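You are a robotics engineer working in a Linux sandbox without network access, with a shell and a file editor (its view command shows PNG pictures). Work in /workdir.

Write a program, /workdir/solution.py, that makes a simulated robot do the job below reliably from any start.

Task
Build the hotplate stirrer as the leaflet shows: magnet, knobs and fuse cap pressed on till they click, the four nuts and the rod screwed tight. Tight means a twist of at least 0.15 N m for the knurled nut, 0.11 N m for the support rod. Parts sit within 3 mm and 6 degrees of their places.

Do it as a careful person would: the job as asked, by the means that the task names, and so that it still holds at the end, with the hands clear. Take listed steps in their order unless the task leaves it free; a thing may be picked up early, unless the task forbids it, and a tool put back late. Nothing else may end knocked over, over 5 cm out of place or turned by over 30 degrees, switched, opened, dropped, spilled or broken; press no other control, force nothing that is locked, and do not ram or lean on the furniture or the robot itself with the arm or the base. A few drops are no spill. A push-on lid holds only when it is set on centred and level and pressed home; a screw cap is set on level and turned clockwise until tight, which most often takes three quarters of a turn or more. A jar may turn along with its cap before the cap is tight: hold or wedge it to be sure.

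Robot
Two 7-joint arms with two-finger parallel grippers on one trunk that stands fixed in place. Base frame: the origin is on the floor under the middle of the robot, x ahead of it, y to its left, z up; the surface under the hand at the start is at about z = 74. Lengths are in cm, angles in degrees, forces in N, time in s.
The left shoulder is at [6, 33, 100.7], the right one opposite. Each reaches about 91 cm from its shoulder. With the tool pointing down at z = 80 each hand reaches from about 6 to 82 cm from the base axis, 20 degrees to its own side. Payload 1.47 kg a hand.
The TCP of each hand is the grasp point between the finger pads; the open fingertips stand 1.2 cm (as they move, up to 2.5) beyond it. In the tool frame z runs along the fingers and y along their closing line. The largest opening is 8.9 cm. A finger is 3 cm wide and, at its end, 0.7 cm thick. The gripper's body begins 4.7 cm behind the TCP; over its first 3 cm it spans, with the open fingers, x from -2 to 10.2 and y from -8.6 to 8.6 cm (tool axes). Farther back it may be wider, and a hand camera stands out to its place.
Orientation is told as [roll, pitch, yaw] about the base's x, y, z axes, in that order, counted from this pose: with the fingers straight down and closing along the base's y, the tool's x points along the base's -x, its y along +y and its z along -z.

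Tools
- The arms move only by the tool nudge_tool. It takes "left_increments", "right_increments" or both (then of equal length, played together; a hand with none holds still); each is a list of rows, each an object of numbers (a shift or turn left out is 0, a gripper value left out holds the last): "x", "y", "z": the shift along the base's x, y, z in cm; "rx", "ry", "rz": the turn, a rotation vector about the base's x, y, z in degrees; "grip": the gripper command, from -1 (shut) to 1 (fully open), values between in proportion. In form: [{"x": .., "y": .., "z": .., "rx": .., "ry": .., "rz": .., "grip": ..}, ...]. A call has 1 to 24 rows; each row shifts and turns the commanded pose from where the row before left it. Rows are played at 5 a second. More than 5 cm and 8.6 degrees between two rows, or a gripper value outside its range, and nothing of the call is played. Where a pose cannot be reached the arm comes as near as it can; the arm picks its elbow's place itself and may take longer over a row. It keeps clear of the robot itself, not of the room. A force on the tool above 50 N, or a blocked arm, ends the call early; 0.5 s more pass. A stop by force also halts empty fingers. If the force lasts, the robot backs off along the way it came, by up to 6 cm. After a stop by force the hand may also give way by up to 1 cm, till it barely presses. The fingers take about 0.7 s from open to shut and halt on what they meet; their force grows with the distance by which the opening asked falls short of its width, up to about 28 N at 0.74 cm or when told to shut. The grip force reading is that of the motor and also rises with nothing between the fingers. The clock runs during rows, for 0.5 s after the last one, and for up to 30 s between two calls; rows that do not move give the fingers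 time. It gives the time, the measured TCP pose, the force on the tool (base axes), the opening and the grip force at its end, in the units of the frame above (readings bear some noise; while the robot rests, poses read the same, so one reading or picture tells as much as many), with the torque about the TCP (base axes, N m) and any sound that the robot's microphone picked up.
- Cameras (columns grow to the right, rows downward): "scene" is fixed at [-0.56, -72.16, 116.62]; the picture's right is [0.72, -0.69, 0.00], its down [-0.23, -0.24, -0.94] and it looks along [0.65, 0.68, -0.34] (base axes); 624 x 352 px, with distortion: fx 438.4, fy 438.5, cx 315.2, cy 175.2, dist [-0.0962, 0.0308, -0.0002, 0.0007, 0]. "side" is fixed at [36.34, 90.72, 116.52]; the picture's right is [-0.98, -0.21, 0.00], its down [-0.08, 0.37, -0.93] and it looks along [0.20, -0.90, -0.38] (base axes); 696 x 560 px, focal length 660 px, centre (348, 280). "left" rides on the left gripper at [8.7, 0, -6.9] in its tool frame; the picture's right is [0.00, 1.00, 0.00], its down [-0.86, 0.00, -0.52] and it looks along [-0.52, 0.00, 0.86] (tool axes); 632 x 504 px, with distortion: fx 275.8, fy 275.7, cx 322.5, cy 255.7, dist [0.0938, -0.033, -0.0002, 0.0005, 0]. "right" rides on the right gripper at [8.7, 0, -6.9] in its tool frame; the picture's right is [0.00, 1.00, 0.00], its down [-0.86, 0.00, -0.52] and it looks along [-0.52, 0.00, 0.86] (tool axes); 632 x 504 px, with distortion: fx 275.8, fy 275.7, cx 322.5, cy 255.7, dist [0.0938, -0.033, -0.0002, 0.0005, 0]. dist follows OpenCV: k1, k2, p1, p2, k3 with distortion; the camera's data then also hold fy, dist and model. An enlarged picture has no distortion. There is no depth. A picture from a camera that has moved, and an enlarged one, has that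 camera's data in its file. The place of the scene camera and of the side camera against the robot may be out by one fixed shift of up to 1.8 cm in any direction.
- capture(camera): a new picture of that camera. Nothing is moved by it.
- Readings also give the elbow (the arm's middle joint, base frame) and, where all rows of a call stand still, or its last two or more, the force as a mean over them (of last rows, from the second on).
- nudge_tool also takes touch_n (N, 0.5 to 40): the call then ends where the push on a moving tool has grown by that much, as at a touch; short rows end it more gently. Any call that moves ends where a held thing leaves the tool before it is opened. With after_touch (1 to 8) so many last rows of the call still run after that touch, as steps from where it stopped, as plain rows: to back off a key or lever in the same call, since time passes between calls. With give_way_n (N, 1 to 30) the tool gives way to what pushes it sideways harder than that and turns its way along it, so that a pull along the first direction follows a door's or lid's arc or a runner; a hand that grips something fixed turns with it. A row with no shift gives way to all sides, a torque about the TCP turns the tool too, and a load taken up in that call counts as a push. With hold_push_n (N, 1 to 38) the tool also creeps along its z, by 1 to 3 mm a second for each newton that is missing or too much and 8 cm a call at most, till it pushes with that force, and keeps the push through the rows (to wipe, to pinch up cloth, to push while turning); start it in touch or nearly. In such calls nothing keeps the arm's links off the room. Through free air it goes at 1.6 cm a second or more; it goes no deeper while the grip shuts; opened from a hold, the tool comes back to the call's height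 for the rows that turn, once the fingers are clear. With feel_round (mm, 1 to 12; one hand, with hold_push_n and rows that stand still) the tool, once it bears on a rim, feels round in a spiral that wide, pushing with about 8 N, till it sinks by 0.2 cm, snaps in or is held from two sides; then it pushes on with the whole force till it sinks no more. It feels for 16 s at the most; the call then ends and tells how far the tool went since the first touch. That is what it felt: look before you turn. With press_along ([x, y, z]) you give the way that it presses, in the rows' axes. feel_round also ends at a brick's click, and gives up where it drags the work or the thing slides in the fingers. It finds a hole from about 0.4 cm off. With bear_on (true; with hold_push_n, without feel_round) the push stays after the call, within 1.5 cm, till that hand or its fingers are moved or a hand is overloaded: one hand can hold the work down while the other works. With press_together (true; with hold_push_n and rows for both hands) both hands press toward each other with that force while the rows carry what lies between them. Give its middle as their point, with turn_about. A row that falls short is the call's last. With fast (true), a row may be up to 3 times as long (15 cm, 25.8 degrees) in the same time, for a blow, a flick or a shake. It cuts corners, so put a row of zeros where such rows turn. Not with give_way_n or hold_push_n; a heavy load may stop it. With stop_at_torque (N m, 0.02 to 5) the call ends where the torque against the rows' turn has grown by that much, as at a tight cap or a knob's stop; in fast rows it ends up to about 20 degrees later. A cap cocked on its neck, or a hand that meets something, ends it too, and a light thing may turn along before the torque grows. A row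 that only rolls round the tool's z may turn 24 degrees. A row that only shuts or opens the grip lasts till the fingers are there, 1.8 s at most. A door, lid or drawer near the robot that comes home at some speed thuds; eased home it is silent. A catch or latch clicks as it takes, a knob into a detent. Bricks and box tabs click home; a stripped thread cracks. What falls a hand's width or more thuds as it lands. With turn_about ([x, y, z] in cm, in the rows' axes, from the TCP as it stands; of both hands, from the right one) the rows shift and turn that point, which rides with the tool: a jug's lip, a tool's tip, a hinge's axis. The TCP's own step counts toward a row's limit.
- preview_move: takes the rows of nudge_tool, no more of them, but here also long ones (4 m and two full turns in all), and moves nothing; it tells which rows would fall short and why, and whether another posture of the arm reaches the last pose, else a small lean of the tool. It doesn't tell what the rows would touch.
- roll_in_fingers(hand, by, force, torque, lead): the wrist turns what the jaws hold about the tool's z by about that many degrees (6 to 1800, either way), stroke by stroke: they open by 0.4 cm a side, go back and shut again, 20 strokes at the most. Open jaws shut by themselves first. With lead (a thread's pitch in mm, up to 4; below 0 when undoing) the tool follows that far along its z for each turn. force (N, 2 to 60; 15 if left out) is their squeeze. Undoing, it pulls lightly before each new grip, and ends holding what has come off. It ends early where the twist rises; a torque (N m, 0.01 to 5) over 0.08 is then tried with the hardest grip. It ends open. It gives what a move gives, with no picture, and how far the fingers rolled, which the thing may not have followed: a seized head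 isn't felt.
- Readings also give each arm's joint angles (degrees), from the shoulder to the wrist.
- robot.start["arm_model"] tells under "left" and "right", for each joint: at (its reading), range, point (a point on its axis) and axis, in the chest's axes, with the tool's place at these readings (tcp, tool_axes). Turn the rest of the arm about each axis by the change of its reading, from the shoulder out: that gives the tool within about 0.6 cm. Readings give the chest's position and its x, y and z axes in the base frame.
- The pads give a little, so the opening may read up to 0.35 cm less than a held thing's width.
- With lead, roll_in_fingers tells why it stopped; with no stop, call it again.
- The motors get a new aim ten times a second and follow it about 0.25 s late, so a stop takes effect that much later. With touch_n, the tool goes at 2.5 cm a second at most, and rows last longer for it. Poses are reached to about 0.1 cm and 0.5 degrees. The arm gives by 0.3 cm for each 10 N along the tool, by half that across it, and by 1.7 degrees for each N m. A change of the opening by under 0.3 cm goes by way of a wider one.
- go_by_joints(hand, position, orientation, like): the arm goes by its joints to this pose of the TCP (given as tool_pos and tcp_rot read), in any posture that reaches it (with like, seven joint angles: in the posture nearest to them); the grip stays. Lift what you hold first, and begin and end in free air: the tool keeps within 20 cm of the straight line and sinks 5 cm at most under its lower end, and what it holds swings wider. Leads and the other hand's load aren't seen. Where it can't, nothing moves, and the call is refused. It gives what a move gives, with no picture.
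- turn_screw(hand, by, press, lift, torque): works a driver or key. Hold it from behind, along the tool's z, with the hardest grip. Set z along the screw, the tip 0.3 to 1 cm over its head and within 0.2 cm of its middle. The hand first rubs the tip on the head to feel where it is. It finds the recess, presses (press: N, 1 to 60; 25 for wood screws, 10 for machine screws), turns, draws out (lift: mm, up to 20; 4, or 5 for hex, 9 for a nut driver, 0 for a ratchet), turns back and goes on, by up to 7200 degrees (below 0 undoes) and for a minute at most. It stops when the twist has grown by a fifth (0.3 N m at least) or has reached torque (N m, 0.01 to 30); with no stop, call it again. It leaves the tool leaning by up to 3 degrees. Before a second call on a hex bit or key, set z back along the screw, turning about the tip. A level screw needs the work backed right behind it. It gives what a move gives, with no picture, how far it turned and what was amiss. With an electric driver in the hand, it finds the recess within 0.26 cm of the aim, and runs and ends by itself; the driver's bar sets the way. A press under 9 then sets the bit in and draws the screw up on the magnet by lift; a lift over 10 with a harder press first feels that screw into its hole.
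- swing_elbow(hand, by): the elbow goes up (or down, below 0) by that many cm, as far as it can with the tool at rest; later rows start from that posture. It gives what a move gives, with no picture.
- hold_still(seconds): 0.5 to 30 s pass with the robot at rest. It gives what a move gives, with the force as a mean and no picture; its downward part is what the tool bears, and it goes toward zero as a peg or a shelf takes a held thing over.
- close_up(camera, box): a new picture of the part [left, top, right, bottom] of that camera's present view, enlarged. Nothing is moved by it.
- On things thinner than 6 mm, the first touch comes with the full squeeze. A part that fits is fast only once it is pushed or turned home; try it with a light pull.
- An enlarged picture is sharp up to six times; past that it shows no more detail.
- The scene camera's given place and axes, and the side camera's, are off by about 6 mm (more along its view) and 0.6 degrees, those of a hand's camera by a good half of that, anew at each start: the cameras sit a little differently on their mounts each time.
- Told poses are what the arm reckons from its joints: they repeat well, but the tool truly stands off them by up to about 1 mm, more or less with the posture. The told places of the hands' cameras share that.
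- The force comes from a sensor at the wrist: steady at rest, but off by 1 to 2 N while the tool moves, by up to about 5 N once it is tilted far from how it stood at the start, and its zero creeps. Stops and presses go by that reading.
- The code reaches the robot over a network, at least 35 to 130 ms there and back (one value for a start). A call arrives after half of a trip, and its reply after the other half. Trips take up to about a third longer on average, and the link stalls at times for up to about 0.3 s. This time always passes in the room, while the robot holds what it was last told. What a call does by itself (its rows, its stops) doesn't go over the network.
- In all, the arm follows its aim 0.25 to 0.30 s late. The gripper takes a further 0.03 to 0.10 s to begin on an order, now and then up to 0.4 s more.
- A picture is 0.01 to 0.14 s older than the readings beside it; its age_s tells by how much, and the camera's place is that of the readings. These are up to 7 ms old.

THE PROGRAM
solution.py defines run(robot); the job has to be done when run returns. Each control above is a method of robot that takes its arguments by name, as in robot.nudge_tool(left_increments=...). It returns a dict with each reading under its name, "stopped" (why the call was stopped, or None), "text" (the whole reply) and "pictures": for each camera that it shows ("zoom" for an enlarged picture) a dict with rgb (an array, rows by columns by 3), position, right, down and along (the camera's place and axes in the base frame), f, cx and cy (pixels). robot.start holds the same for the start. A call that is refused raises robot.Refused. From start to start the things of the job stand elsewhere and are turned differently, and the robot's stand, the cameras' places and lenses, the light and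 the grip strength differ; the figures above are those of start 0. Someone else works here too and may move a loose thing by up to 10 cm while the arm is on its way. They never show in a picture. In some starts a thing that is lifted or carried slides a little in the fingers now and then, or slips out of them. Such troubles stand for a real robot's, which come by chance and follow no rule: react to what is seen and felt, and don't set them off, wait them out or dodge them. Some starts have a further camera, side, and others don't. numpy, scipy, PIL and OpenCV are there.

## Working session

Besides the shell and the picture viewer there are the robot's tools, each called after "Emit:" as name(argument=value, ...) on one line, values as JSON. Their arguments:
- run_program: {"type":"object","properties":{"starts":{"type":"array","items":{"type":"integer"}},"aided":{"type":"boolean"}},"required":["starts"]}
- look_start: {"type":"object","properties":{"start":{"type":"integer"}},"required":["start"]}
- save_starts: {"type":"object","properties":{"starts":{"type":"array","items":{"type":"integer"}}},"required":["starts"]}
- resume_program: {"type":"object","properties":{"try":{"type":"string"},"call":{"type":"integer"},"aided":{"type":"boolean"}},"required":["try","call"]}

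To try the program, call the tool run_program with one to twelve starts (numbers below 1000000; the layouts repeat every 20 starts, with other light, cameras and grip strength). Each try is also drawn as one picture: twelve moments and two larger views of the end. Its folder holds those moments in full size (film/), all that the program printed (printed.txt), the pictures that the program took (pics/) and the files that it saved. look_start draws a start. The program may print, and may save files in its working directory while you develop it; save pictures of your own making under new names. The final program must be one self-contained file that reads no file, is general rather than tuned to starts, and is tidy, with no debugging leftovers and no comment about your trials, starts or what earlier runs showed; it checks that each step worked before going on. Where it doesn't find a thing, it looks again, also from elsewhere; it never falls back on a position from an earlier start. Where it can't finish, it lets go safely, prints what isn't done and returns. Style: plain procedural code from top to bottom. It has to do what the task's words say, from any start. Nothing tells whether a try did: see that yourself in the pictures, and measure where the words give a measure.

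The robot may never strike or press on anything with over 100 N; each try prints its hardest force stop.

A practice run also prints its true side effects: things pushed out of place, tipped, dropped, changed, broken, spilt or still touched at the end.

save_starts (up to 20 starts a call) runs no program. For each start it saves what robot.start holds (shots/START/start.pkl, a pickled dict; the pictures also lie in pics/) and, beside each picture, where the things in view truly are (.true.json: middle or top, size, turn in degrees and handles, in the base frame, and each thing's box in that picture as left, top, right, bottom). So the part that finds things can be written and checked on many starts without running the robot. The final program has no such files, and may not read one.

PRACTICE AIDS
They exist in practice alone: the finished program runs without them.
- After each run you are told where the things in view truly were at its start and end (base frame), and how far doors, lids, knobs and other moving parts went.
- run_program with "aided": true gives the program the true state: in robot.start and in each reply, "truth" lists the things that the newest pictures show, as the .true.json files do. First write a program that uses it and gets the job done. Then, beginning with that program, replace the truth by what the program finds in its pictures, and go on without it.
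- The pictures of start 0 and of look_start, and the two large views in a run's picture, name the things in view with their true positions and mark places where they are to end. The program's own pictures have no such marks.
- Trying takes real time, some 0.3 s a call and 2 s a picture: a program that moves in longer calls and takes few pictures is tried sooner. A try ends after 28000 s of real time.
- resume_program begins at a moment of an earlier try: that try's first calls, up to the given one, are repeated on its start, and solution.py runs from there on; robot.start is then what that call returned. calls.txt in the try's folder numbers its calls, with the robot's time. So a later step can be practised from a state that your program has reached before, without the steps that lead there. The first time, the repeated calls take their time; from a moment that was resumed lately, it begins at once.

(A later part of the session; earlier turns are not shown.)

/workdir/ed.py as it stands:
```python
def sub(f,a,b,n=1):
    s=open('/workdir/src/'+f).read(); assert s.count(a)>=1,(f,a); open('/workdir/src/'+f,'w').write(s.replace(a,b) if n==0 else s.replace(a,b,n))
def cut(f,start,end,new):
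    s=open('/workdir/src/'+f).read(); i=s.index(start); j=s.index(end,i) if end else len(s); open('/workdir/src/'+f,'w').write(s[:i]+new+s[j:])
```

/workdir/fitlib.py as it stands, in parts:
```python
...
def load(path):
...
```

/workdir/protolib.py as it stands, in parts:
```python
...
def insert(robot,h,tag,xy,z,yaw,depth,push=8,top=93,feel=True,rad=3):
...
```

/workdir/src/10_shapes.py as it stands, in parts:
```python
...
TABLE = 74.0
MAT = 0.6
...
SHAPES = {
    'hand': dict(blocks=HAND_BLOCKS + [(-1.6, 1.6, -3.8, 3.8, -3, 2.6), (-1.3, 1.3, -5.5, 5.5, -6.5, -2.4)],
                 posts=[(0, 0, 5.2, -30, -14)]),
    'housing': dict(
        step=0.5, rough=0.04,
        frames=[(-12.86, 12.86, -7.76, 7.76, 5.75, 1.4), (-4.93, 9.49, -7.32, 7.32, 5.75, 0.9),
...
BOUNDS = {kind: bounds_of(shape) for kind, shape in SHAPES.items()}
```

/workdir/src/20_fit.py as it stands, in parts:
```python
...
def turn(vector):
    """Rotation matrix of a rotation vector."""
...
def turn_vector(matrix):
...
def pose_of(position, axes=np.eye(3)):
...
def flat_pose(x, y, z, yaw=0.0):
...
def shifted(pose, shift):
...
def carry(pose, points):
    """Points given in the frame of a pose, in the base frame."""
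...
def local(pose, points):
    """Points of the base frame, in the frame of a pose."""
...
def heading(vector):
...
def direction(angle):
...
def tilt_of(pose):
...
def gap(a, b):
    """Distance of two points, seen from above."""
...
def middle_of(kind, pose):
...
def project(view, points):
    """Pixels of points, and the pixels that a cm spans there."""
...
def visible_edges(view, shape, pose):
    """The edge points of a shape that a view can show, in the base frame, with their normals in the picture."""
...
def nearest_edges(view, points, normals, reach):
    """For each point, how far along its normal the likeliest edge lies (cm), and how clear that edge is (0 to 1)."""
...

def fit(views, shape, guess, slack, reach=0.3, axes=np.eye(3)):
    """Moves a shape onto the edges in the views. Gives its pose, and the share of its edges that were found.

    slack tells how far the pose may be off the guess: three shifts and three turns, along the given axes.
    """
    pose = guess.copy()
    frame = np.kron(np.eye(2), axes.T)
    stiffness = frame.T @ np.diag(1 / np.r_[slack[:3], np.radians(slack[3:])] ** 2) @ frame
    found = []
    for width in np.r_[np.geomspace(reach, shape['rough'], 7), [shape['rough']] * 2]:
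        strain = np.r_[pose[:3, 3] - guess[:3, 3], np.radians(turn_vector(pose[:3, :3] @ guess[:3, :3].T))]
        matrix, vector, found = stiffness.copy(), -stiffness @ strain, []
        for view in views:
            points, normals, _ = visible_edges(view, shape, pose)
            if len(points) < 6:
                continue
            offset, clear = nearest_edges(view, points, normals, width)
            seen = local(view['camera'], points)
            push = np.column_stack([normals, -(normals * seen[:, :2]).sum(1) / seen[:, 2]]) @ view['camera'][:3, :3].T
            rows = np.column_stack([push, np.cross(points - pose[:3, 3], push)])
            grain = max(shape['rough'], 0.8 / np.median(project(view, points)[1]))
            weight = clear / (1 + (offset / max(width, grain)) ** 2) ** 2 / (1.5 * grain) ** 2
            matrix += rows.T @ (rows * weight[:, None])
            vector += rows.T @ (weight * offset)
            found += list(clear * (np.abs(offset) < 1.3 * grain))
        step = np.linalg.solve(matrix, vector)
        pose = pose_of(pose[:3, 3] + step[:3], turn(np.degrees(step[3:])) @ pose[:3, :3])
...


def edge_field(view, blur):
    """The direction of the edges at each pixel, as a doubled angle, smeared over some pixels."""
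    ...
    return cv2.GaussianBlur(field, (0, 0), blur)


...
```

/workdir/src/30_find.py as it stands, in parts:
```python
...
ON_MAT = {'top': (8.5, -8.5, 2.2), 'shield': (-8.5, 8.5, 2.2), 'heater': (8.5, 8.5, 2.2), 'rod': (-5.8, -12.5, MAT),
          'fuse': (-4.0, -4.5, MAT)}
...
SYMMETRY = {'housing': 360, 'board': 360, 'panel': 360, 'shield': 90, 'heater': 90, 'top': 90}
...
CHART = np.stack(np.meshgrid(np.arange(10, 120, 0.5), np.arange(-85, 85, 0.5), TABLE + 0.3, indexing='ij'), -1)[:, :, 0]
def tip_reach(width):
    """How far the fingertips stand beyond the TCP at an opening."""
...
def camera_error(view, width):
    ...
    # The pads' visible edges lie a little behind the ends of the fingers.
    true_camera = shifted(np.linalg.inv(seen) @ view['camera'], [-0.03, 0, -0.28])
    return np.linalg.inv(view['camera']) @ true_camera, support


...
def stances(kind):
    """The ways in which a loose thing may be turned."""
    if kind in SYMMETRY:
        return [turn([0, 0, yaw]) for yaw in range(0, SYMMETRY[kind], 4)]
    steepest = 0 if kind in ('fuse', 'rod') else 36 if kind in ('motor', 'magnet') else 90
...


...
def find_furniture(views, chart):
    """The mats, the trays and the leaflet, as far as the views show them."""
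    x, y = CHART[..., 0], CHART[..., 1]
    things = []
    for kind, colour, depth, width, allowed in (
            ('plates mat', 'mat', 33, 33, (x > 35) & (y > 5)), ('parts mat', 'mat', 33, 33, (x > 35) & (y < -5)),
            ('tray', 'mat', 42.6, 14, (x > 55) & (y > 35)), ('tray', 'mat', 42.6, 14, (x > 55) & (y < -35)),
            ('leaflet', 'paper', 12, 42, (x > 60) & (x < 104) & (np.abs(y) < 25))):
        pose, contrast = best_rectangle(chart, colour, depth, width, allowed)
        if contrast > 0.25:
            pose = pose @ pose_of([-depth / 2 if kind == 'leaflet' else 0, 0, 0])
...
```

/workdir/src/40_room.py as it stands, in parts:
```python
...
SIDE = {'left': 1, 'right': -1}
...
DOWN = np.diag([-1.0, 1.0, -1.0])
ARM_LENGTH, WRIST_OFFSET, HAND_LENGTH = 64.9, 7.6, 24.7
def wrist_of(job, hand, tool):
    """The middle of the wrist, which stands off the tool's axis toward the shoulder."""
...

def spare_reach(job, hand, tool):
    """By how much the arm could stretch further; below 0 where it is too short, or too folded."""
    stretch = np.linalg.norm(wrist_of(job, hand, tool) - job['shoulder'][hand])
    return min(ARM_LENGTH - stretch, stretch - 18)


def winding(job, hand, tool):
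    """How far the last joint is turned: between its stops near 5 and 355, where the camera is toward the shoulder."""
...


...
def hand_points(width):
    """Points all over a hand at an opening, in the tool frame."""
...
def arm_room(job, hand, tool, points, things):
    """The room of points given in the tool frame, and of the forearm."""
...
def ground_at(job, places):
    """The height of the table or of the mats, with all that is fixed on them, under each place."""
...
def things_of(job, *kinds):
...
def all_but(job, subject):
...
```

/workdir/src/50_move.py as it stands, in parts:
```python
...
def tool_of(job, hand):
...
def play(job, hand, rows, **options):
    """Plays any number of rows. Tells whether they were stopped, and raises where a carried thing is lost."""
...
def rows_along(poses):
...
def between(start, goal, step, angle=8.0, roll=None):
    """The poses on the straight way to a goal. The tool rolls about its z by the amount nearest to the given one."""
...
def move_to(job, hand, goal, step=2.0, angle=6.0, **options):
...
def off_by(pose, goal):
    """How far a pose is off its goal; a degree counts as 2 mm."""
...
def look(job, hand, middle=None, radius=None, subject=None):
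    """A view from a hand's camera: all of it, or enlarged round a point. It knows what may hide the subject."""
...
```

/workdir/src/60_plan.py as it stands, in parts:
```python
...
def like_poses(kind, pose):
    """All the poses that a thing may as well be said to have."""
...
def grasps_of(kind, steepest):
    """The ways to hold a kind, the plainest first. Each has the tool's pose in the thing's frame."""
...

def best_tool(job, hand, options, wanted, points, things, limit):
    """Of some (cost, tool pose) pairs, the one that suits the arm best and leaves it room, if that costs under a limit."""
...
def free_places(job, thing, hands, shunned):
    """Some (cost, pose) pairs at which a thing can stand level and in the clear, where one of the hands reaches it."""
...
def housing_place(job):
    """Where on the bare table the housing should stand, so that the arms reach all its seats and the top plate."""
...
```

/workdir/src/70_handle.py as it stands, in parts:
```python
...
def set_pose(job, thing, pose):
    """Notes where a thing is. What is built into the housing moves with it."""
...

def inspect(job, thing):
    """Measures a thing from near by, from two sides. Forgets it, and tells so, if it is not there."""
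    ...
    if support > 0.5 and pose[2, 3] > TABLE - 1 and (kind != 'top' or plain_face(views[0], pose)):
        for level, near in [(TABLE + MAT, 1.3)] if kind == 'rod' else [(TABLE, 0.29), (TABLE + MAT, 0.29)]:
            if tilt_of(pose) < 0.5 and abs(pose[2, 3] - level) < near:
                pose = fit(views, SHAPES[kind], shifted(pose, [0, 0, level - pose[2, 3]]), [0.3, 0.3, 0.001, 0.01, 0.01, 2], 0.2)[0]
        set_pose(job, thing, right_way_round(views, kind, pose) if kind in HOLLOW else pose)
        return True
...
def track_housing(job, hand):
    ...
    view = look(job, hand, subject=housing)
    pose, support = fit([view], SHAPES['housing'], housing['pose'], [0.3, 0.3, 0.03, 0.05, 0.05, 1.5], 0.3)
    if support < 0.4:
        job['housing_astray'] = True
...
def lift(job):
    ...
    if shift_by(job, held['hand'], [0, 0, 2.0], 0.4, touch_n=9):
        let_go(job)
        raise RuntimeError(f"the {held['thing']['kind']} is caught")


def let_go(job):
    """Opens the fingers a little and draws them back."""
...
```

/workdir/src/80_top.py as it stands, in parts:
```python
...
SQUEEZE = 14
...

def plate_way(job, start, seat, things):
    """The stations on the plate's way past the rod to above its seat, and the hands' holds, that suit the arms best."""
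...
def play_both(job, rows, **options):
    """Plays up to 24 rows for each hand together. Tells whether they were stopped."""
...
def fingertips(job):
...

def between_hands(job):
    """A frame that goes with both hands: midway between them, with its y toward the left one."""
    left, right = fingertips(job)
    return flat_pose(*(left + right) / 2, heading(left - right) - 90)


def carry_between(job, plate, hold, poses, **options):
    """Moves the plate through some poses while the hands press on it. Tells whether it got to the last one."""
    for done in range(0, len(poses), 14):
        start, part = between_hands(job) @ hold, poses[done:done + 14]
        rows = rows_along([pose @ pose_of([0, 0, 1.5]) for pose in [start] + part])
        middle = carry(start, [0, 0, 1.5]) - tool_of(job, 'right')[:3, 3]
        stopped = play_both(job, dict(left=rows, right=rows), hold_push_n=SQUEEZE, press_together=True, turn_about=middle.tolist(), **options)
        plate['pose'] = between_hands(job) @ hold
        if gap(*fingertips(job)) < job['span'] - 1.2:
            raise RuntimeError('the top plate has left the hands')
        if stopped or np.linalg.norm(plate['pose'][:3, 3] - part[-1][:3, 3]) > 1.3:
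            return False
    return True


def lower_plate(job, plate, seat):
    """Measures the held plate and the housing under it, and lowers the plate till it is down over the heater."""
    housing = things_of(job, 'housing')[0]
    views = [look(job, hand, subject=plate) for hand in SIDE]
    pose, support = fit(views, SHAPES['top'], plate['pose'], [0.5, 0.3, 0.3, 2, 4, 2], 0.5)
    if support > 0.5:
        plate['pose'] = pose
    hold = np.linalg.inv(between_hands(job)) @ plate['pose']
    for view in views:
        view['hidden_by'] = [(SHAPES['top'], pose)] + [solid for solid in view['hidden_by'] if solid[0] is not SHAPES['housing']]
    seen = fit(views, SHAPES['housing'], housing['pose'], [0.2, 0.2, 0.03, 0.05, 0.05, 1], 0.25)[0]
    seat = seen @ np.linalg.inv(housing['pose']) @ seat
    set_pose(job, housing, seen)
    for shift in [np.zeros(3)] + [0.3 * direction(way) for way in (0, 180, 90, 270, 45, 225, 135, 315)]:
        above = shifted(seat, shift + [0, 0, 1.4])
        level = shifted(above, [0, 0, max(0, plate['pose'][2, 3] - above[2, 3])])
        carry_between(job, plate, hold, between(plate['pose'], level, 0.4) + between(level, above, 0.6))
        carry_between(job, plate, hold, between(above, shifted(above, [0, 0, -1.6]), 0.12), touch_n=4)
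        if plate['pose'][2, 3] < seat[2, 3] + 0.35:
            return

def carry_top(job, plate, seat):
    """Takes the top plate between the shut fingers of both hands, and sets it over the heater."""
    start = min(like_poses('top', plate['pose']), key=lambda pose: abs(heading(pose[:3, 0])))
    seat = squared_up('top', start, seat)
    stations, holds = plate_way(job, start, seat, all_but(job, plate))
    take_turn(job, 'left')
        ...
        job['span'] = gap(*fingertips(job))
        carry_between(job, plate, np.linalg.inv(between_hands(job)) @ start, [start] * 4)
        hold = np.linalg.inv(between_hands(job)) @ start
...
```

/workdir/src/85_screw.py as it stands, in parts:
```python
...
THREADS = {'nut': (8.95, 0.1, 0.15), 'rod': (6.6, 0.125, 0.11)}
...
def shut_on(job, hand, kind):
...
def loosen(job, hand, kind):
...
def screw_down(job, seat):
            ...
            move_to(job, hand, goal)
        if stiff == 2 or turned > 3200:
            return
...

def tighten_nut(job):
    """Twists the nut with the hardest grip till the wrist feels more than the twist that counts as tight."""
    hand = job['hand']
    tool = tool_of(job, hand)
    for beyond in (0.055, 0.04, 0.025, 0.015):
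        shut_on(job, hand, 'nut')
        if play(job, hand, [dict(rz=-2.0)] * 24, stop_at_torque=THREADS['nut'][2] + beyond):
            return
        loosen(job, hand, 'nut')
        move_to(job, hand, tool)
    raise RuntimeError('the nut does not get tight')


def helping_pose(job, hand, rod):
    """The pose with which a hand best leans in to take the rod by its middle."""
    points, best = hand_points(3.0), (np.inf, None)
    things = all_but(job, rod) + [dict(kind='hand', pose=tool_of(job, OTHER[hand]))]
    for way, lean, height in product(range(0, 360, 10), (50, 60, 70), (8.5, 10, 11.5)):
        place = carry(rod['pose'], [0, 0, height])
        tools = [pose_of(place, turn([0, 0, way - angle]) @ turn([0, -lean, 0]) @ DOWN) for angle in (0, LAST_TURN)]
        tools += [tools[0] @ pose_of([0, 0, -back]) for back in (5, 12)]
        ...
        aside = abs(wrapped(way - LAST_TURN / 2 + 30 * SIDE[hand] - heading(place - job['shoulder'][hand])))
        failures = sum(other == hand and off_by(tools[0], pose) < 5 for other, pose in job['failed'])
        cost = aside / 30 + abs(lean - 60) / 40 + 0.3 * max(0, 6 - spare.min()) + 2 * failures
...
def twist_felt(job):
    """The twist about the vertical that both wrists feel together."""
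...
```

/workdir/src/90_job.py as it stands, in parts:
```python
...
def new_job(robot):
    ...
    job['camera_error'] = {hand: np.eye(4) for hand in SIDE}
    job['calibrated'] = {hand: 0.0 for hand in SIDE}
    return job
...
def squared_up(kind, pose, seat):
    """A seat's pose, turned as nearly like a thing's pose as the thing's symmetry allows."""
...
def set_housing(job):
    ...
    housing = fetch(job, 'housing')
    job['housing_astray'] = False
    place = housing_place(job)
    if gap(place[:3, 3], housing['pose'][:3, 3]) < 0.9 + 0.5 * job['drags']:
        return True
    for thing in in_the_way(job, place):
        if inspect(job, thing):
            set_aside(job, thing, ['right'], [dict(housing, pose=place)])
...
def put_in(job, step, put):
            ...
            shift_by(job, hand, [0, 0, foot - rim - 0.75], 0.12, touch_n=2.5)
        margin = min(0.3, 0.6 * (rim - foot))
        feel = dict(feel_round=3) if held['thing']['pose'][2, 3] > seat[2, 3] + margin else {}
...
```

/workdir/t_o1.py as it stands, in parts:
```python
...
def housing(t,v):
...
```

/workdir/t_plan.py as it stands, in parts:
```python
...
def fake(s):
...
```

```bash
cd /workdir; cp -r src tmp/src_024; cat > tmp/e1.py <<'E'
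import sys; sys.path.insert(0,'/workdir')
from ed import *
cut('20_fit.py','def fit(views','def edge_field','''def edge_pulls(view, shape, pose, reach):
    """The edge points that a view shows; along what, how far and how surely it pulls each; and which lie on an edge."""
    points, normals, _ = visible_edges(view, shape, pose)
    if len(points) < 6:
        return np.zeros((0, 3)), np.zeros((0, 3)), np.zeros(0), np.zeros(0), np.zeros(0)
    offset, clear = nearest_edges(view, points, normals, reach)
    seen = local(view['camera'], points)
    push = np.column_stack([normals, -(normals * seen[:, :2]).sum(1) / seen[:, 2]]) @ view['camera'][:3, :3].T
    grain = max(shape['rough'], 0.8 / np.median(project(view, points)[1]))
    weight = clear / (1 + (offset / max(reach, grain)) ** 2) ** 2 / (1.5 * grain) ** 2
    return points, push, offset, weight, clear * (np.abs(offset) < 1.3 * grain)


def fit(views, shape, guess, slack, reach=0.3, axes=np.eye(3)):
    """Moves a shape onto the edges in the views. Gives its pose, and the share of its edges that were found.

    slack tells how far the pose may be off the guess: three shifts and three turns, along the given axes.
    """
    pose = guess.copy()
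    frame = np.kron(np.eye(2), axes.T)
    stiffness = frame.T @ np.diag(1 / np.r_[slack[:3], np.radians(slack[3:])] ** 2) @ frame
    for width in np.r_[np.geomspace(reach, shape['rough'], 7), [shape['rough']] * 2]:
        strain = np.r_[pose[:3, 3] - guess[:3, 3], np.radians(turn_vector(pose[:3, :3] @ guess[:3, :3].T))]
        points, push, offset, weight, found = map(np.concatenate, zip(*[edge_pulls(view, shape, pose, width) for view in views]))
        rows = np.column_stack([push, np.cross(points - pose[:3, 3], push)])
        step = np.linalg.solve(stiffness + rows.T @ (rows * weight[:, None]), rows.T @ (weight * offset) - stiffness @ strain)
        pose = pose_of(pose[:3, 3] + step[:3], turn(np.degrees(step[3:])) @ pose[:3, :3])
    return pose, (np.mean(found) if len(found) >= 15 else 0.0)


def fit_with_camera(views, shape, pose, certainty):
    """Fits a level shape of known height together with the camera's seat on its hand, which the views then take on.

    certainty is the inverse of the seat's covariance in the tool frame. Gives the pose and the new certainty.
    """
    strain = np.zeros(6)
    for width in np.geomspace(0.3, shape['rough'], 6):
        matrix, vector = np.eye(9), np.r_[-certainty @ strain, 0, 0, 0]
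        matrix[:6, :6] = certainty
        for view in views:
            points, push, offset, weight, _ = edge_pulls(view, shape, pose, width)
            inner, against = local(view['tool'], points), -push @ view['tool'][:3, :3]
            rows = np.column_stack([against, np.cross(inner, against), push[:, :2], np.cross(points - pose[:3, 3], push)[:, 2]])
            weight = weight * 15 / max(len(points), 15)
            matrix, vector = matrix + rows.T @ (rows * weight[:, None]), vector + rows.T @ (weight * offset)
        step = np.linalg.solve(matrix, vector)
        strain += step[:6]
        pose = pose_of(pose[:3, 3] + [step[6], step[7], 0], turn([0, 0, np.degrees(step[8])]) @ pose[:3, :3])
        for view in views:
            view['camera'] = view['tool'] @ pose_of(step[:3], turn(np.degrees(step[3:6]))) @ np.linalg.solve(view['tool'], view['camera'])
    return pose, np.linalg.inv(np.linalg.inv(matrix)[:6, :6])


''')
sub('30_find.py','[-0.03, 0, -0.28]','[0.05, 0, -0.28]')
E
python3 tmp/e1.py; cat > tmp/t_online.py <<'E'
import sys; sys.path.insert(0,'/workdir')
from fitlib import *
import re
from multiprocessing import Pool
ON=int(sys.argv[2])
def one(d):
    hand='left'; C={h:pose_of([0.08,0,0]) for h in SIDE}; K={h:np.diag(1/np.r_[.07,.07,.05,np.radians([.25]*3)]**2) for h in SIDE}; out=[]
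    for l in open(d+'/trace.txt'):
        m=re.search(r'\. (nudge|go_by) \d+ (\{.*\})? ?([lr]) \[',l)
        if m: hand='left' if m.group(3)=='l' else 'right'
        m=re.search(r'build_in \(.([a-z ]*).',l)
        if m: stage=m.group(1)
        m=re.search(r'(inspect|track_housing) #(\d+) ',l)
        if not m: continue
        f=load(d+'/fits/%03d.pkl'%int(m.group(2))); kind=f['kind']; sh=SHAPES[kind]
        if f['support']<.3: continue
        for v in f['views']: v['c0']=v['camera']; v['camera']=v['tool']@C[hand]@np.linalg.solve(v['tool'],v['camera'])
        if f['tag']=='inspect':
            if tilt_of(f['pose'])>.5 or f['support']<.5: continue
            p,s=fit(f['views'],sh,f['pose'],[.3,.3,.3,.01,.01,2],.25)
            if f['truth']: out.append(('inspect',kind,middle_of(kind,p)-f['truth']['centre'],s,d[-3:],m.group(2)))
            z=f['truth']['centre'][2]-BOUNDS[kind][5]/2 if f['truth'] else p[2,3]
            lv=min((74,74.6),key=lambda v:abs(v-z))
            if ON and kind not in ON_MAT and abs(z-lv)<.25:
                p,K[hand]=fit_with_camera(f['views'],sh,shifted(p,[0,0,lv-p[2,3]]),K[hand]); v=f['views'][0]
                C[hand]=np.linalg.inv(v['tool'])@v['camera']@np.linalg.inv(v['c0'])@v['tool']
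                if f['truth']: out.append(('snapped',kind,middle_of(kind,p)-f['truth']['centre'],s,d[-3:],m.group(2)))
        elif f['truth']:
            g=flat_pose(*f['truth']['centre'][:2]+np.array([.08,-.06]),74,heading(f['pose'][:3,0]))
            p,s=fit(f['views'],sh,g,[.3,.3,.001,.001,.001,1.5],.3)
            out.append(('track',stage,np.r_[p[:2,3]-f['truth']['centre'][:2],0],s,d[-3:],m.group(2)))
    return out
R=sum(Pool(2).map(one,sorted(glob.glob('/workdir/runs/%s_*'%sys.argv[1]))),[])
for key in sorted({r[:2] for r in R}):
    E=np.array([r[2] for r in R if r[:2]==key]); S=[r[3] for r in R if r[:2]==key]
    print('%-8s%-10s n%3d mean %s sd %s max %s support min %.2f med %.2f'%(*key,len(E),E.mean(0),E.std(0),np.abs(E).max(0),min(S),np.median(S)))
print([(r[4],r[5],r[1],round(r[3],2),r[2][:2].round(2).tolist()) for r in R if r[0]=='track' and (r[3]<.45 or np.abs(r[2]).max()>.2)])
E
python3 tmp/t_online.py 024 0 | grep -v "^\["; python3 tmp/t_online.py 024 1
```

```text
inspect blue knob  n 11 mean [-0.04  0.   -0.07] sd [0.07 0.06 0.11] max [0.15 0.1  0.27] support min 0.93 med 0.96
inspect board      n  7 mean [-0.03  0.02 -0.04] sd [0.11 0.05 0.11] max [0.24 0.09 0.25] support min 0.54 med 0.72
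inspect cap        n 26 mean [-0.01  0.04  0.04] sd [0.06 0.08 0.17] max [0.14 0.17 0.27] support min 0.86 med 0.96
inspect fuse       n 13 mean [-0.03  0.03 -0.2 ] sd [0.09 0.06 0.22] max [0.2  0.15 0.71] support min 0.53 med 0.86
inspect heater     n  9 mean [-0.03  0.01 -0.05] sd [0.06 0.07 0.06] max [0.11 0.13 0.16] support min 0.69 med 0.82
inspect housing    n 24 mean [ 0.   -0.02 -0.07] sd [0.08 0.09 0.05] max [0.23 0.19 0.2 ] support min 0.66 med 0.76
inspect magnet     n 11 mean [-0.06  0.01 -0.04] sd [0.08 0.06 0.11] max [0.23 0.1  0.24] support min 0.64 med 0.89
inspect motor      n 10 mean [ 0.    0.04 -0.05] sd [0.11 0.11 0.14] max [0.17 0.19 0.29] support min 0.62 med 0.77
inspect panel      n  5 mean [-0.04  0.02 -0.08] sd [0.1  0.1  0.05] max [0.2  0.15 0.16] support min 0.63 med 0.69
inspect red knob   n 11 mean [-0.07 -0.03 -0.06] sd [0.07 0.08 0.07] max [0.18 0.22 0.18] support min 0.92 med 0.96
inspect shield     n  8 mean [-0.01 -0.05 -0.11] sd [0.05 0.05 0.07] max [0.1  0.12 0.28] support min 0.66 med 0.73
inspect spacer     n 41 mean [-0.02  0.02 -0.03] sd [0.09 0.06 0.15] max [0.18 0.16 0.44] support min 0.59 med 0.86
inspect top        n 11 mean [-0.04 -0.03 -0.15] sd [0.09 0.1  0.2 ] max [0.19 0.16 0.77] support min 0.60 med 0.91
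track   blue knob  n  9 mean [-0.07 -0.    0.  ] sd [0.09 0.09 0.  ] max [0.22 0.14 0.  ] support min 0.56 med 0.77
track   board      n 13 mean [ 0.02 -0.01  0.  ] sd [0.1 0.1 0. ] max [0.19 0.16 0.  ] support min 0.65 med 0.75
track   cap        n 10 mean [ 0.03 -0.01  0.  ] sd [0.06 0.04 0.  ] max [0.15 0.08 0.  ] support min 0.57 med 0.79
track   fuse       n 14 mean [ 0.03 -0.04  0.  ] sd [0.1  0.08 0.  ] max [0.18 0.14 0.  ] support min 0.39 med 0.75
track   heater     n  9 mean [ 0.01 -0.05  0.  ] sd [0.09 0.07 0.  ] max [0.14 0.12 0.  ] support min 0.67 med 0.89
track   magnet     n 10 mean [-0.01 -0.    0.  ] sd [0.08 0.12 0.  ] max [0.17 0.28 0.  ] support min 0.59 med 0.72
track   motor      n 11 mean [ 0.   -0.02  0.  ] sd [0.07 0.07 0.  ] max [0.12 0.15 0.  ] support min 0.43 med 0.79
track   nut        n 36 mean [-0.   -0.01  0.  ] sd [0.1  0.08 0.  ] max [0.26 0.21 0.  ] support min 0.40 med 0.77
track   panel      n 10 mean [-0.03 -0.02  0.  ] sd [0.06 0.1  0.  ] max [0.12 0.2  0.  ] support min 0.46 med 0.74
track   red knob   n 10 mean [-0.06 -0.02  0.  ] sd [0.07 0.1  0.  ] max [0.2 0.2 0. ] support min 0.52 med 0.67
track   rod        n  8 mean [0.02 0.09 0.  ] sd [0.1 0.1 0. ] max [0.19 0.22 0.  ] support min 0.58 med 0.77
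track   shield     n 10 mean [ 0.05 -0.06  0.  ] sd [0.06 0.08 0.  ] max [0.12 0.15 0.  ] support min 0.73 med 0.84
track   spacer     n 39 mean [-0.01 -0.    0.  ] sd [0.08 0.06 0.  ] max [0.17 0.13 0.  ] support min 0.43 med 0.70
inspect blue knob  n 11 mean [-0.04 -0.   -0.05] sd [0.06 0.06 0.04] max [0.11 0.1  0.11] support min 0.95 med 0.97
inspect board      n  7 mean [-0.03  0.01 -0.02] sd [0.09 0.04 0.1 ] max [0.17 0.08 0.25] support min 0.54 med 0.79
inspect cap        n 26 mean [-0.02  0.04 -0.01] sd [0.06 0.09 0.09] max [0.14 0.16 0.2 ] support min 0.86 med 0.96
inspect fuse       n 13 mean [-0.03  0.03 -0.15] sd [0.09 0.06 0.16] max [0.2  0.15 0.52] support min 0.69 med 0.87
inspect heater     n  9 mean [-0.02  0.01 -0.01] sd [0.05 0.09 0.03] max [0.11 0.16 0.06] support min 0.81 med 0.84
inspect housing    n 24 mean [ 0.   -0.02 -0.06] sd [0.07 0.08 0.05] max [0.16 0.19 0.2 ] support min 0.66 med 0.81
inspect magnet     n 11 mean [-0.05 -0.01 -0.01] sd [0.06 0.07 0.05] max [0.17 0.12 0.1 ] support min 0.79 med 0.93
inspect motor      n 10 mean [-0.02  0.04 -0.  ] sd [0.08 0.1  0.12] max [0.17 0.18 0.24] support min 0.65 med 0.87
inspect panel      n  5 mean [-0.04  0.02 -0.08] sd [0.08 0.06 0.03] max [0.14 0.1  0.11] support min 0.84 med 0.91
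inspect red knob   n 11 mean [-0.06 -0.02 -0.03] sd [0.07 0.07 0.05] max [0.18 0.13 0.1 ] support min 0.93 med 0.96
inspect shield     n  8 mean [-0.01 -0.02 -0.06] sd [0.06 0.04 0.03] max [0.12 0.08 0.1 ] support min 0.73 med 0.83
inspect spacer     n 41 mean [-0.03  0.02  0.01] sd [0.07 0.06 0.06] max [0.14 0.14 0.14] support min 0.75 med 0.98
inspect top        n 11 mean [-0.03  0.01 -0.11] sd [0.07 0.08 0.19] max [0.14 0.15 0.71] support min 0.71 med 0.99
snapped blue knob  n 11 mean [-0.04  0.01 -0.01] sd [0.06 0.06 0.  ] max [0.12 0.11 0.01] support min 0.95 med 0.97
snapped board      n  1 mean [-0.02 -0.03 -0.02] sd [0. 0. 0.] max [0.02 0.03 0.02] support min 0.81 med 0.81
snapped cap        n 26 mean [-0.01  0.04 -0.  ] sd [0.06 0.09 0.  ] max [0.16 0.16 0.  ] support min 0.86 med 0.96
snapped housing    n 24 mean [ 0.01 -0.03 -0.05] sd [0.07 0.08 0.  ] max [0.15 0.18 0.05] support min 0.66 med 0.81
snapped magnet     n 11 mean [-0.06 -0.01 -0.  ] sd [0.06 0.07 0.  ] max [0.17 0.12 0.  ] support min 0.79 med 0.93
snapped motor      n 10 mean [-0.02  0.03  0.02] sd [0.07 0.11 0.05] max [0.11 0.16 0.05] support min 0.65 med 0.87
snapped panel      n  1 mean [-0.06 -0.04 -0.08] sd [0. 0. 0.] max [0.06 0.04 0.08] support min 0.96 med 0.96
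snapped red knob   n 11 mean [-0.07 -0.01 -0.01] sd [0.06 0.07 0.  ] max [0.17 0.13 0.01] support min 0.93 med 0.96
snapped spacer     n 40 mean [-0.03  0.02 -0.  ] sd [0.07 0.06 0.  ] max [0.14 0.14 0.  ] support min 0.75 med 0.98
track   blue knob  n  9 mean [-0.06 -0.02  0.  ] sd [0.05 0.06 0.  ] max [0.15 0.11 0.  ] support min 0.68 med 0.78
track   board      n 13 mean [ 0.01 -0.01  0.  ] sd [0.08 0.08 0.  ] max [0.19 0.13 0.  ] support min 0.64 med 0.80
track   cap        n 10 mean [ 0.03 -0.03  0.  ] sd [0.06 0.06 0.  ] max [0.14 0.16 0.  ] support min 0.58 med 0.81
track   fuse       n 14 mean [0.05 0.01 0.  ] sd [0.09 0.11 0.  ] max [0.18 0.18 0.  ] support min 0.67 med 0.75
track   heater     n  9 mean [ 0.03 -0.02  0.  ] sd [0.07 0.06 0.  ] max [0.14 0.11 0.  ] support min 0.71 med 0.90
track   magnet     n 10 mean [-0.01 -0.    0.  ] sd [0.05 0.09 0.  ] max [0.1 0.2 0. ] support min 0.62 med 0.78
track   motor      n 11 mean [ 0.01 -0.01  0.  ] sd [0.06 0.06 0.  ] max [0.17 0.1  0.  ] support min 0.45 med 0.82
track   nut        n 36 mean [-0.01 -0.01  0.  ] sd [0.08 0.08 0.  ] max [0.17 0.2  0.  ] support min 0.36 med 0.79
track   panel      n 10 mean [-0.01 -0.    0.  ] sd [0.06 0.07 0.  ] max [0.14 0.17 0.  ] support min 0.52 med 0.74
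track   red knob   n 10 mean [-0.04 -0.03  0.  ] sd [0.08 0.08 0.  ] max [0.16 0.16 0.  ] support min 0.53 med 0.69
track   rod        n  8 mean [0.03 0.03 0.  ] sd [0.07 0.08 0.  ] max [0.13 0.15 0.  ] support min 0.65 med 0.76
track   shield     n 10 mean [ 0.07 -0.04  0.  ] sd [0.06 0.07 0.  ] max [0.15 0.13 0.  ] support min 0.74 med 0.84
track   spacer     n 39 mean [-0.   -0.01  0.  ] sd [0.07 0.06 0.  ] max [0.14 0.13 0.  ] support min 0.46 med 0.73
[('129', '17', 'motor', np.float32(0.45), [-0.01, 0.01]), ('129', '72', 'nut', np.float32(0.36), [-0.08, -0.2])]
```

```bash
cd /workdir; cat > tmp/e2.py <<'E'
import sys; sys.path.insert(0,'/workdir')
from ed import *
# finding
sub('30_find.py',"""    if kind in SYMMETRY:
        return [turn([0, 0, yaw]) for yaw in range(0, SYMMETRY[kind], 4)]""","""    if kind in SYMMETRY:
        return [turn([0, 0, yaw]) for yaw in (range(-60, 61, 4) if kind == 'housing' else range(0, SYMMETRY[kind], 4))]""")
sub('30_find.py',"(x > 60) & (x < 104) & (np.abs(y) < 25))):","(x > 60) & (x < 104) & (np.abs(y) < 25) & papered)):")
sub('30_find.py',"""    x, y = CHART[..., 0], CHART[..., 1]
""","""    x, y = CHART[..., 0], CHART[..., 1]
    papered = cv2.blur(chart['paper'], (71, 19)) > 0.6
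""")
sub('30_find.py',"if contrast > 0.25:","if contrast > 0.2:")
# reach
cut('40_room.py','def spare_reach','def winding','''def spare_reach(job, hand, tool):
    """By how much the arm could stretch further; below 0 where it is too short, too folded or too far across the trunk."""
    arm = wrist_of(job, hand, tool) - job['shoulder'][hand]
    return min(ARM_LENGTH - np.linalg.norm(arm), np.linalg.norm(arm) - 18, (72 + SIDE[hand] * heading(arm)) / 3)


''')
cut('60_plan.py',"    failures = sum(other == hand","def best_tool",'''    failures = sum(2 if off_by(tool, pose) < 5 else 0.6 * (gap(tool[:3, 3], pose[:3, 3]) < 4)
                   for other, pose in job['failed'] if other == hand)
    across = max(0, -SIDE[hand] * heading(tool[:3, 3] - job['shoulder'][hand]) - 40) / 15
    return 0.5 * max(0, 4 - spare) + max(0, abs(wound - 175) - 145) / 20 + abs(wound - wanted) / 300 + 1 + tool[2, 2] + across + failures


''')
# inspecting
sub('70_handle.py','''def inspect(job, thing):''','''def grounded(job, views, kind, pose):
    """The pose of a level thing, set down on what it stands on. Where that is sure, the camera's seat is learnt too."""
    x0, x1, y0, y1 = BOUNDS[kind][:4] + [-0.4, 0.4, -0.4, 0.4]
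    levels = np.unique(ground_at(job, carry(pose, [[x, y, 0] for x in (x0, 0, x1) for y in (y0, 0, y1)])))
    near = 0.5 if len(levels) == 1 else 0.29
    if kind in ('rod', 'fuse') and levels.max() > TABLE + MAT:
        levels, near = [TABLE + MAT], 1.1
    rise = min(np.subtract(levels, pose[2, 3]), key=abs)
    if abs(rise) > near:
        return pose
    if near != 0.5 or kind in ON_MAT:
        return fit(views, SHAPES[kind], shifted(pose, [0, 0, rise]), [0.3, 0.3, 0.001, 0.01, 0.01, 2], 0.2)[0]
    hand = job['hand']
    pose, job['certainty'][hand] = fit_with_camera(views, SHAPES[kind], shifted(pose, [0, 0, rise]), job['certainty'][hand])
    job['camera_error'][hand] = np.linalg.solve(views[0]['tool'] @ job['camera'][hand], views[0]['camera'])
    return pose


def inspect(job, thing):''')
cut('70_handle.py',"        for level, near in [(TABLE","        set_pose(job, thing, right_way","""        pose = grounded(job, views, kind, pose) if tilt_of(pose) < 0.5 else pose
""")
sub('70_handle.py',"[0.3, 0.3, 0.03, 0.05, 0.05, 1.5], 0.3)\n    if support < 0.4:","[0.3, 0.3, 0.001, 0.001, 0.001, 1.5], 0.3)\n    if support < 0.33:")
sub('90_job.py',"""    job['calibrated'] =""","""    job['certainty'] = {hand: np.diag(1 / np.r_[0.07, 0.07, 0.05, np.radians([0.25] * 3)] ** 2) for hand in SIDE}
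    job['calibrated'] =""")
sub('90_job.py',"""    job['housing_astray'] = False
    place = housing_place(job)
    if gap(place[:3, 3], housing['pose'][:3, 3]) < 0.9 + 0.5 * job['drags']:
        return True
""","""    place = housing_place(job)
    if gap(place[:3, 3], housing['pose'][:3, 3]) < 0.9 + 0.5 * job['drags'] or job['drags'] > 4:
        return True
    job['drags'] += 1
""")
sub('90_job.py',"""    let_go(job)
    job['drags'] += 1
""","""    let_go(job)
""")
sub('90_job.py',"margin = min(0.3, 0.6 * (rim - foot))","margin = min(0.6 * (rim - foot), max(0.3, 0.2 * (rim - foot)))")
# screwing
sub('85_screw.py',"if stiff == 2 or turned > 3200:","if stiff == (2 if pitch * turned / 360 > 0.75 * depth - 0.1 else 4) or turned > 3200:")
cut('85_screw.py','def tighten_nut','def helping_pose','''def tighten_nut(job):
    """Twists the nut with the hardest grip till the wrist feels more than the twist that counts as tight."""
    hand = job['hand']
    tool, beyond = tool_of(job, hand), 0.055
    for _ in range(10):
        shut_on(job, hand, 'nut')
        stopped = play(job, hand, [dict(rz=-2.0)] * 20, stop_at_torque=THREADS['nut'][2] + beyond)
        play(job, hand, [dict(rz=-1.5)] * 5)
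        loaded = twist_felt(job)
        loosen(job, hand, 'nut')
        # A nut that is down on the plate goes on bearing a twist; a jolt can stop the hand at one that is not.
        twist = abs(loaded - twist_felt(job))
        if twist > (0.08 if stopped else THREADS['nut'][2] + 0.025):
            return
        beyond *= 0.7 if twist > 0.08 else 1
        move_to(job, hand, tool)
    raise RuntimeError('the nut does not get tight')


''')
# the top plate
cut('80_top.py','SQUEEZE','def plate_way','''SQUEEZE = 16
HOLD_HEIGHT = 1.35


def side_hold(job, hand, stations, things):
    """The cost and the tool's pose, in the plate's frame, of the best way for the shut fingers to bear on their side."""
    side, points, options = SIDE[hand], hand_points(0), []
    for forward, outward, yaw in product((0, 10, 20, 30, 40, -10, -20), (0, 8, 16, 25, 35, 45), (0, 180)):
        axes = turn([0, -forward, 0]) @ turn([-side * outward, 0, 0]) @ turn([0, 0, yaw]) @ DOWN
        hold = pose_of([0, side * 6.8, HOLD_HEIGHT] - axes @ [0, -side * np.sign(axes[1, 1]) * 0.7, tip_reach(0)], axes)
        cost = abs(forward) / 20 + abs(outward - 8) / 30
        options.append((cost + max(strain(job, hand, station @ hold, 175) for station in stations[1::2]), hold))
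    for cost, hold in sorted(options, key=first):
        ends = [stations[0] @ shifted(hold, [0, side * 0.7, 0]), stations[-1] @ shifted(hold, [0, side * 0.5, -0.2])]
        tools = ends + [station @ hold for station in stations]
        if cost < 12 and all(spare_reach(job, hand, tool) > 1.5 and arm_room(job, hand, tool, points, things).min() > 0.25 for tool in tools):
            return cost, hold
    return np.inf, None


''')
cut('80_top.py','def between_hands','def carry_top','''def between_hands(job):
    """A frame that goes with both hands: midway between them, with its y toward the left one."""
    left, right = fingertips(job)
    forward = sum(axis * np.sign(axis[0]) for axis in [tool_of(job, hand)[:3, 0] for hand in SIDE])
    across, up = left - right, np.cross(forward, left - right)
    axes = np.column_stack([np.cross(across, up), across, up])
    return pose_of((left + right) / 2, axes / np.linalg.norm(axes, axis=0))


def carry_between(job, plate, hold, poses):
    """Moves the plate through some poses while the hands press on it. Tells whether it got to the last one."""
    for done in range(0, len(poses), 14):
        start, part = between_hands(job) @ hold, poses[done:done + 14]
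        part = between(start, part[0], 2.0, 4.0) + part[1:]
        rows = rows_along([pose @ pose_of([0, 0, HOLD_HEIGHT]) for pose in [start] + part])
        middle = carry(start, [0, 0, HOLD_HEIGHT]) - tool_of(job, 'right')[:3, 3]
        stopped = play_both(job, dict(left=rows, right=rows), hold_push_n=SQUEEZE, press_together=True, turn_about=middle.tolist())
        plate['pose'] = between_hands(job) @ hold
        if gap(*fingertips(job)) < job['span'] - 1.2:
            raise RuntimeError('the top plate has left the hands')
        if stopped or np.linalg.norm(plate['pose'][:3, 3] - part[-1][:3, 3]) > 1.3:
            return False
    return True


def lower_plate(job, plate, seat):
    """Measures the held plate and lowers it over the heater in shrinking circles, which find the fit and centre it."""
    views = [look(job, hand, subject=plate) for hand in SIDE]
    pose, support = fit(views, SHAPES['top'], plate['pose'], [0.5, 0.2, 0.3, 1, 3, 1], 0.5)
    if support > 0.5:
        plate['pose'] = pose
    hold = np.linalg.solve(between_hands(job), plate['pose'])
    above, level = shifted(seat, [0, 0, 1.3]), shifted(seat, [0, 0, max(1.3, plate['pose'][2, 3] - seat[2, 3])])
    carry_between(job, plate, hold, between(plate['pose'], level, 0.4, 1.5) + between(level, above, 0.5))
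    rows = np.arange(70)
    radii, heights = np.interp(rows, [3, 10, 34, 68], [0, 0.35, 0.42, 0]), np.interp(rows, [0, 5, 24, 36], [1.1, 0.7, 0.3, -0.15])
    carry_between(job, plate, hold, [shifted(seat, radii[row] * direction(26 * row) + [0, 0, heights[row]]) for row in rows])


''')
sub('80_top.py',"np.linalg.inv(between_hands(job)) @ start","np.linalg.solve(between_hands(job), start)",0)
sub('80_top.py',"""    seat = squared_up('top', start, seat)
""","""    for heater in things_of(job, 'heater'):
        if gap(start[:3, 3], seat[:3, 3]) > 15 and inspect(job, heater):
            seat = flat_pose(*heater['pose'][:2, 3], seat[2, 3], heading(heater['pose'][:3, 0]))
    seat = squared_up('top', start, seat)
""")
E
python3 tmp/e2.py; ./mk.sh S; python3 tmp/t_survey.py 024 | sed 's/.*leaflet/leaflet/' | tr '\n' ' '; time python3 t_plan.py 0 1 2 3 4 5 6 7 8 9 2>&1 | cut -c1-900
```

```text
1914 solution.py
leaflet', [80.7, 8.0], -9)] leaflet', [82.1, 14.6], 3)] leaflet', [84.7, -0.8], 1)] leaflet', [75.0, 9.0], 2)] leaflet', [69.6, -2.6], 6)] leaflet', [78.1, 10.3], -6)] leaflet', [84.0, 5.5], -5)] leaflet', [89.9, -2.0], 5)] leaflet', [89.4, 10.2], 0)] leaflet', [80.0, 9.1], -10)] leaflet', [79.6, 0.3], -14)] leaflet', [90.4, -9.4], 6)] start 0 housing [56.  2.] -> [-8. -1.] ['red knob', 'spacer'] 1.2s aside r1.0 [ 47.5 -15.   74.6] aside l0.5 [41.  18.5 74.6] drag l0.4
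fuse:l0.0 boar:r1.2 moto:r0.5 cap:l0.2 pane:r1.2 magn:r0.5 red :l0.9 blue:r0.9 shie:l0.3 spac:l0.4 spac:r0.5 spac:r0.8 spac:r0.5 heat:l0.3 nut:r0.5(15, 339) nut:r1.2(15, 339) nut:r1.6(15, 339) nut:r1.9(15, 339) top:l lean8 spare13.7 w178-209 r lean16 spare3.5 w200-220 aside-2 rod:l0.9(339, 15) help r z91.3 lean60 from-170(sh-144) spare9.7 w54 room0.97 hand0.32 
start 1 housing [63.  8.] -> [-12.   -1.5] ['blue knob', 'nut'] 1.2s aside l1.1 [41.5 18.5 74. ] aside l1.2 [61.  -9.5 74.6] drag l0.3
fuse:l0.1 boar:r1.4 moto:r1.7/L15 cap:l0.1 pane:r1.3 magn:NONE>NONE>NONE>NONE> red :l1.3 blue:l1.1 shie:l0.3 spac:r0.6 spac:l0.2 spac:r0.9 spac:r1.5/L15 heat:l0.3 nut:r1.6(15, 339) nut:r1.2(15, 339) nut:l0.6(339, 15) nut:r1.2(15, 339) top:l lean8 spare8.0 w176-198 r lean34 spare3.7 w208-219 aside-2 rod:l0.9(339, 15) help r z91.3 lean60 from-170(sh-142) spare9.3 w55 room0.97 hand0.66 
start 2 housing [58.6  1.5] -> [-8.  0.] [] 1.1s drag l0.3
fuse:l0.0 boar:r1.1 moto:r5.1/L35[7s] cap:MISSING pane:r1.1 magn:NONE>r2.9>r0.4 red :r1.3 blue:NONE>r3.4/L15>r0.8 shie:l0.3 spac:r0.5 spac:r0.5 spac:r0.7 spac:r0.5 heat:l0.3 nut:r1.2(15, 339) nut:r1.3(15, 339) nut:r1.5(15, 339) nut:r1.9(15, 339) top:l lean8 spare10.1 w180-205 r lean25 spare4.6 w199-214 aside-2 rod:l0.9(339, 15) help r z91.3 lean60 from-170(sh-145) spare10.4 w52 room0.97 hand0.40 
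Traceback (most recent call last):
  File "/workdir/t_plan.py", line 21, in <module>
    job=fake(s); t0=time.time(); H=things_of(job,'housing')[0]; P=housing_place(job)
  File "/workdir/t_plan.py", line 9, in fake
    if not os.path.exists(f): pickle.dump(chart_of(F.overviews(s)),open(f,'wb'))
                                                   ~~~~~~~~~~~^^^
  File "/workdir/t_find.py", line 18, in overviews
    vs=[view(p) for p in get(s,('over1','over2'))]
                         ~~~^^^^^^^^^^^^^^^^^^^^^
  File "/workdir/ds.py", line 17, in get
    for l,f in files(s):
               ~~~~~^^^
  File "/workdir/ds.py", line 12, in files
    L=pickle.load(open(d+'/log.pkl','rb')); fs=sorted(glob.glob(d+'/pics/*_zoom.png'))
                  ~~~~^^^^^^^^^^^^^^^^^^^
FileNotFoundError: [Errno 2] No such file or directory: '/workdir/runs/008_start3/log.pkl'
real	0m36.825s
user	0m36.782s
sys	0m0.125s
```

```bash
cd /workdir; cat > tmp/t3.py <<'E'
import sys; sys.path.insert(0,'/workdir')
from t_plan import *
print(sorted(W))
job=fake(1)
print([(t['kind'],t['pose'][:3,3].round(1).tolist(),round(tilt_of(t['pose']))) for t in job['things']])
t=things_of(job,'magnet')[0]
for g in grasps_of('magnet',55):
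    c,T=best_tool(job,'right',[(g['cost'],s@g['pose']) for s in like_poses('magnet',t['pose'])],100,g['coming'],all_but(job,t),99)
    if T is not None: print(round(180-tilt_of(g['pose'])),round(g['cost'],2),round(g['drop'],2),round(c,2),spare_reach(job,'right',T))
print(len(free_places(job,t,list(SIDE),[])))
E
python3 tmp/t3.py; ls runs/ | head -30 | tr '\n' ' '
```

```text
[0, 1, 2, 4, 7, 8, 10, 11, 13, 14, 15, 16]
[('plates mat', [60.2, 35.4, 74.0], 0), ('parts mat', [58.4, -22.0, 74.0], 0), ('tray', [87.4, 62.3, 74.0], 0), ('tray', [87.4, -48.1, 74.0], 0), ('leaflet', [82.2, 14.9, 74.0], 0), ('housing', [63.0, 8.0, 74.0], 0), ('top', [69.0, 27.1, 76.2], 0), ('shield', [51.9, 44.0, 76.0], 0), ('heater', [68.7, 44.0, 76.3], 0), ('rod', [54.6, 22.9, 75.3], 0), ('fuse', [56.3, 30.9, 74.6], 0), ('board', [44.7, -13.6, 74.7], 0), ('panel', [70.2, -29.5, 75.3], 2), ('magnet', [88.6, -30.9, 73.4], 0), ('motor', [74.1, -7.2, 74.7], 0), ('red knob', [45.4, -22.1, 74.4], 0), ('blue knob', [44.5, 4.7, 74.4], 0), ('nut', [64.3, -15.3, 74.4], 0), ('nut', [59.8, -18.5, 74.4], 0), ('nut', [45.8, 11.4, 74.4], 0), ('nut', [54.0, -38.0, 74.4], 0), ('cap', [42.1, 31.3, 74.3], 0), ('spacer', [71.8, -15.2, 74.8], 0), ('spacer', [55.5, -9.9, 74.8], 0), ('spacer', [76.6, -18.5, 74.8], 0), ('spacer', [53.9, -30.2, 74.8], 0)]
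72
002_start0 003_start0 004_start0 005_start0 006_start0 006_start20 007_start0 008_start0 008_start1 008_start10 008_start11 008_start13 008_start14 008_start15 008_start16 008_start2 008_start4 008_start7 008_start8 009_start0 010_start0 011_start0 013_start20 013_start40 013_start60 014_start40 015_start60 016_start100 017_start101 017_start102 
```

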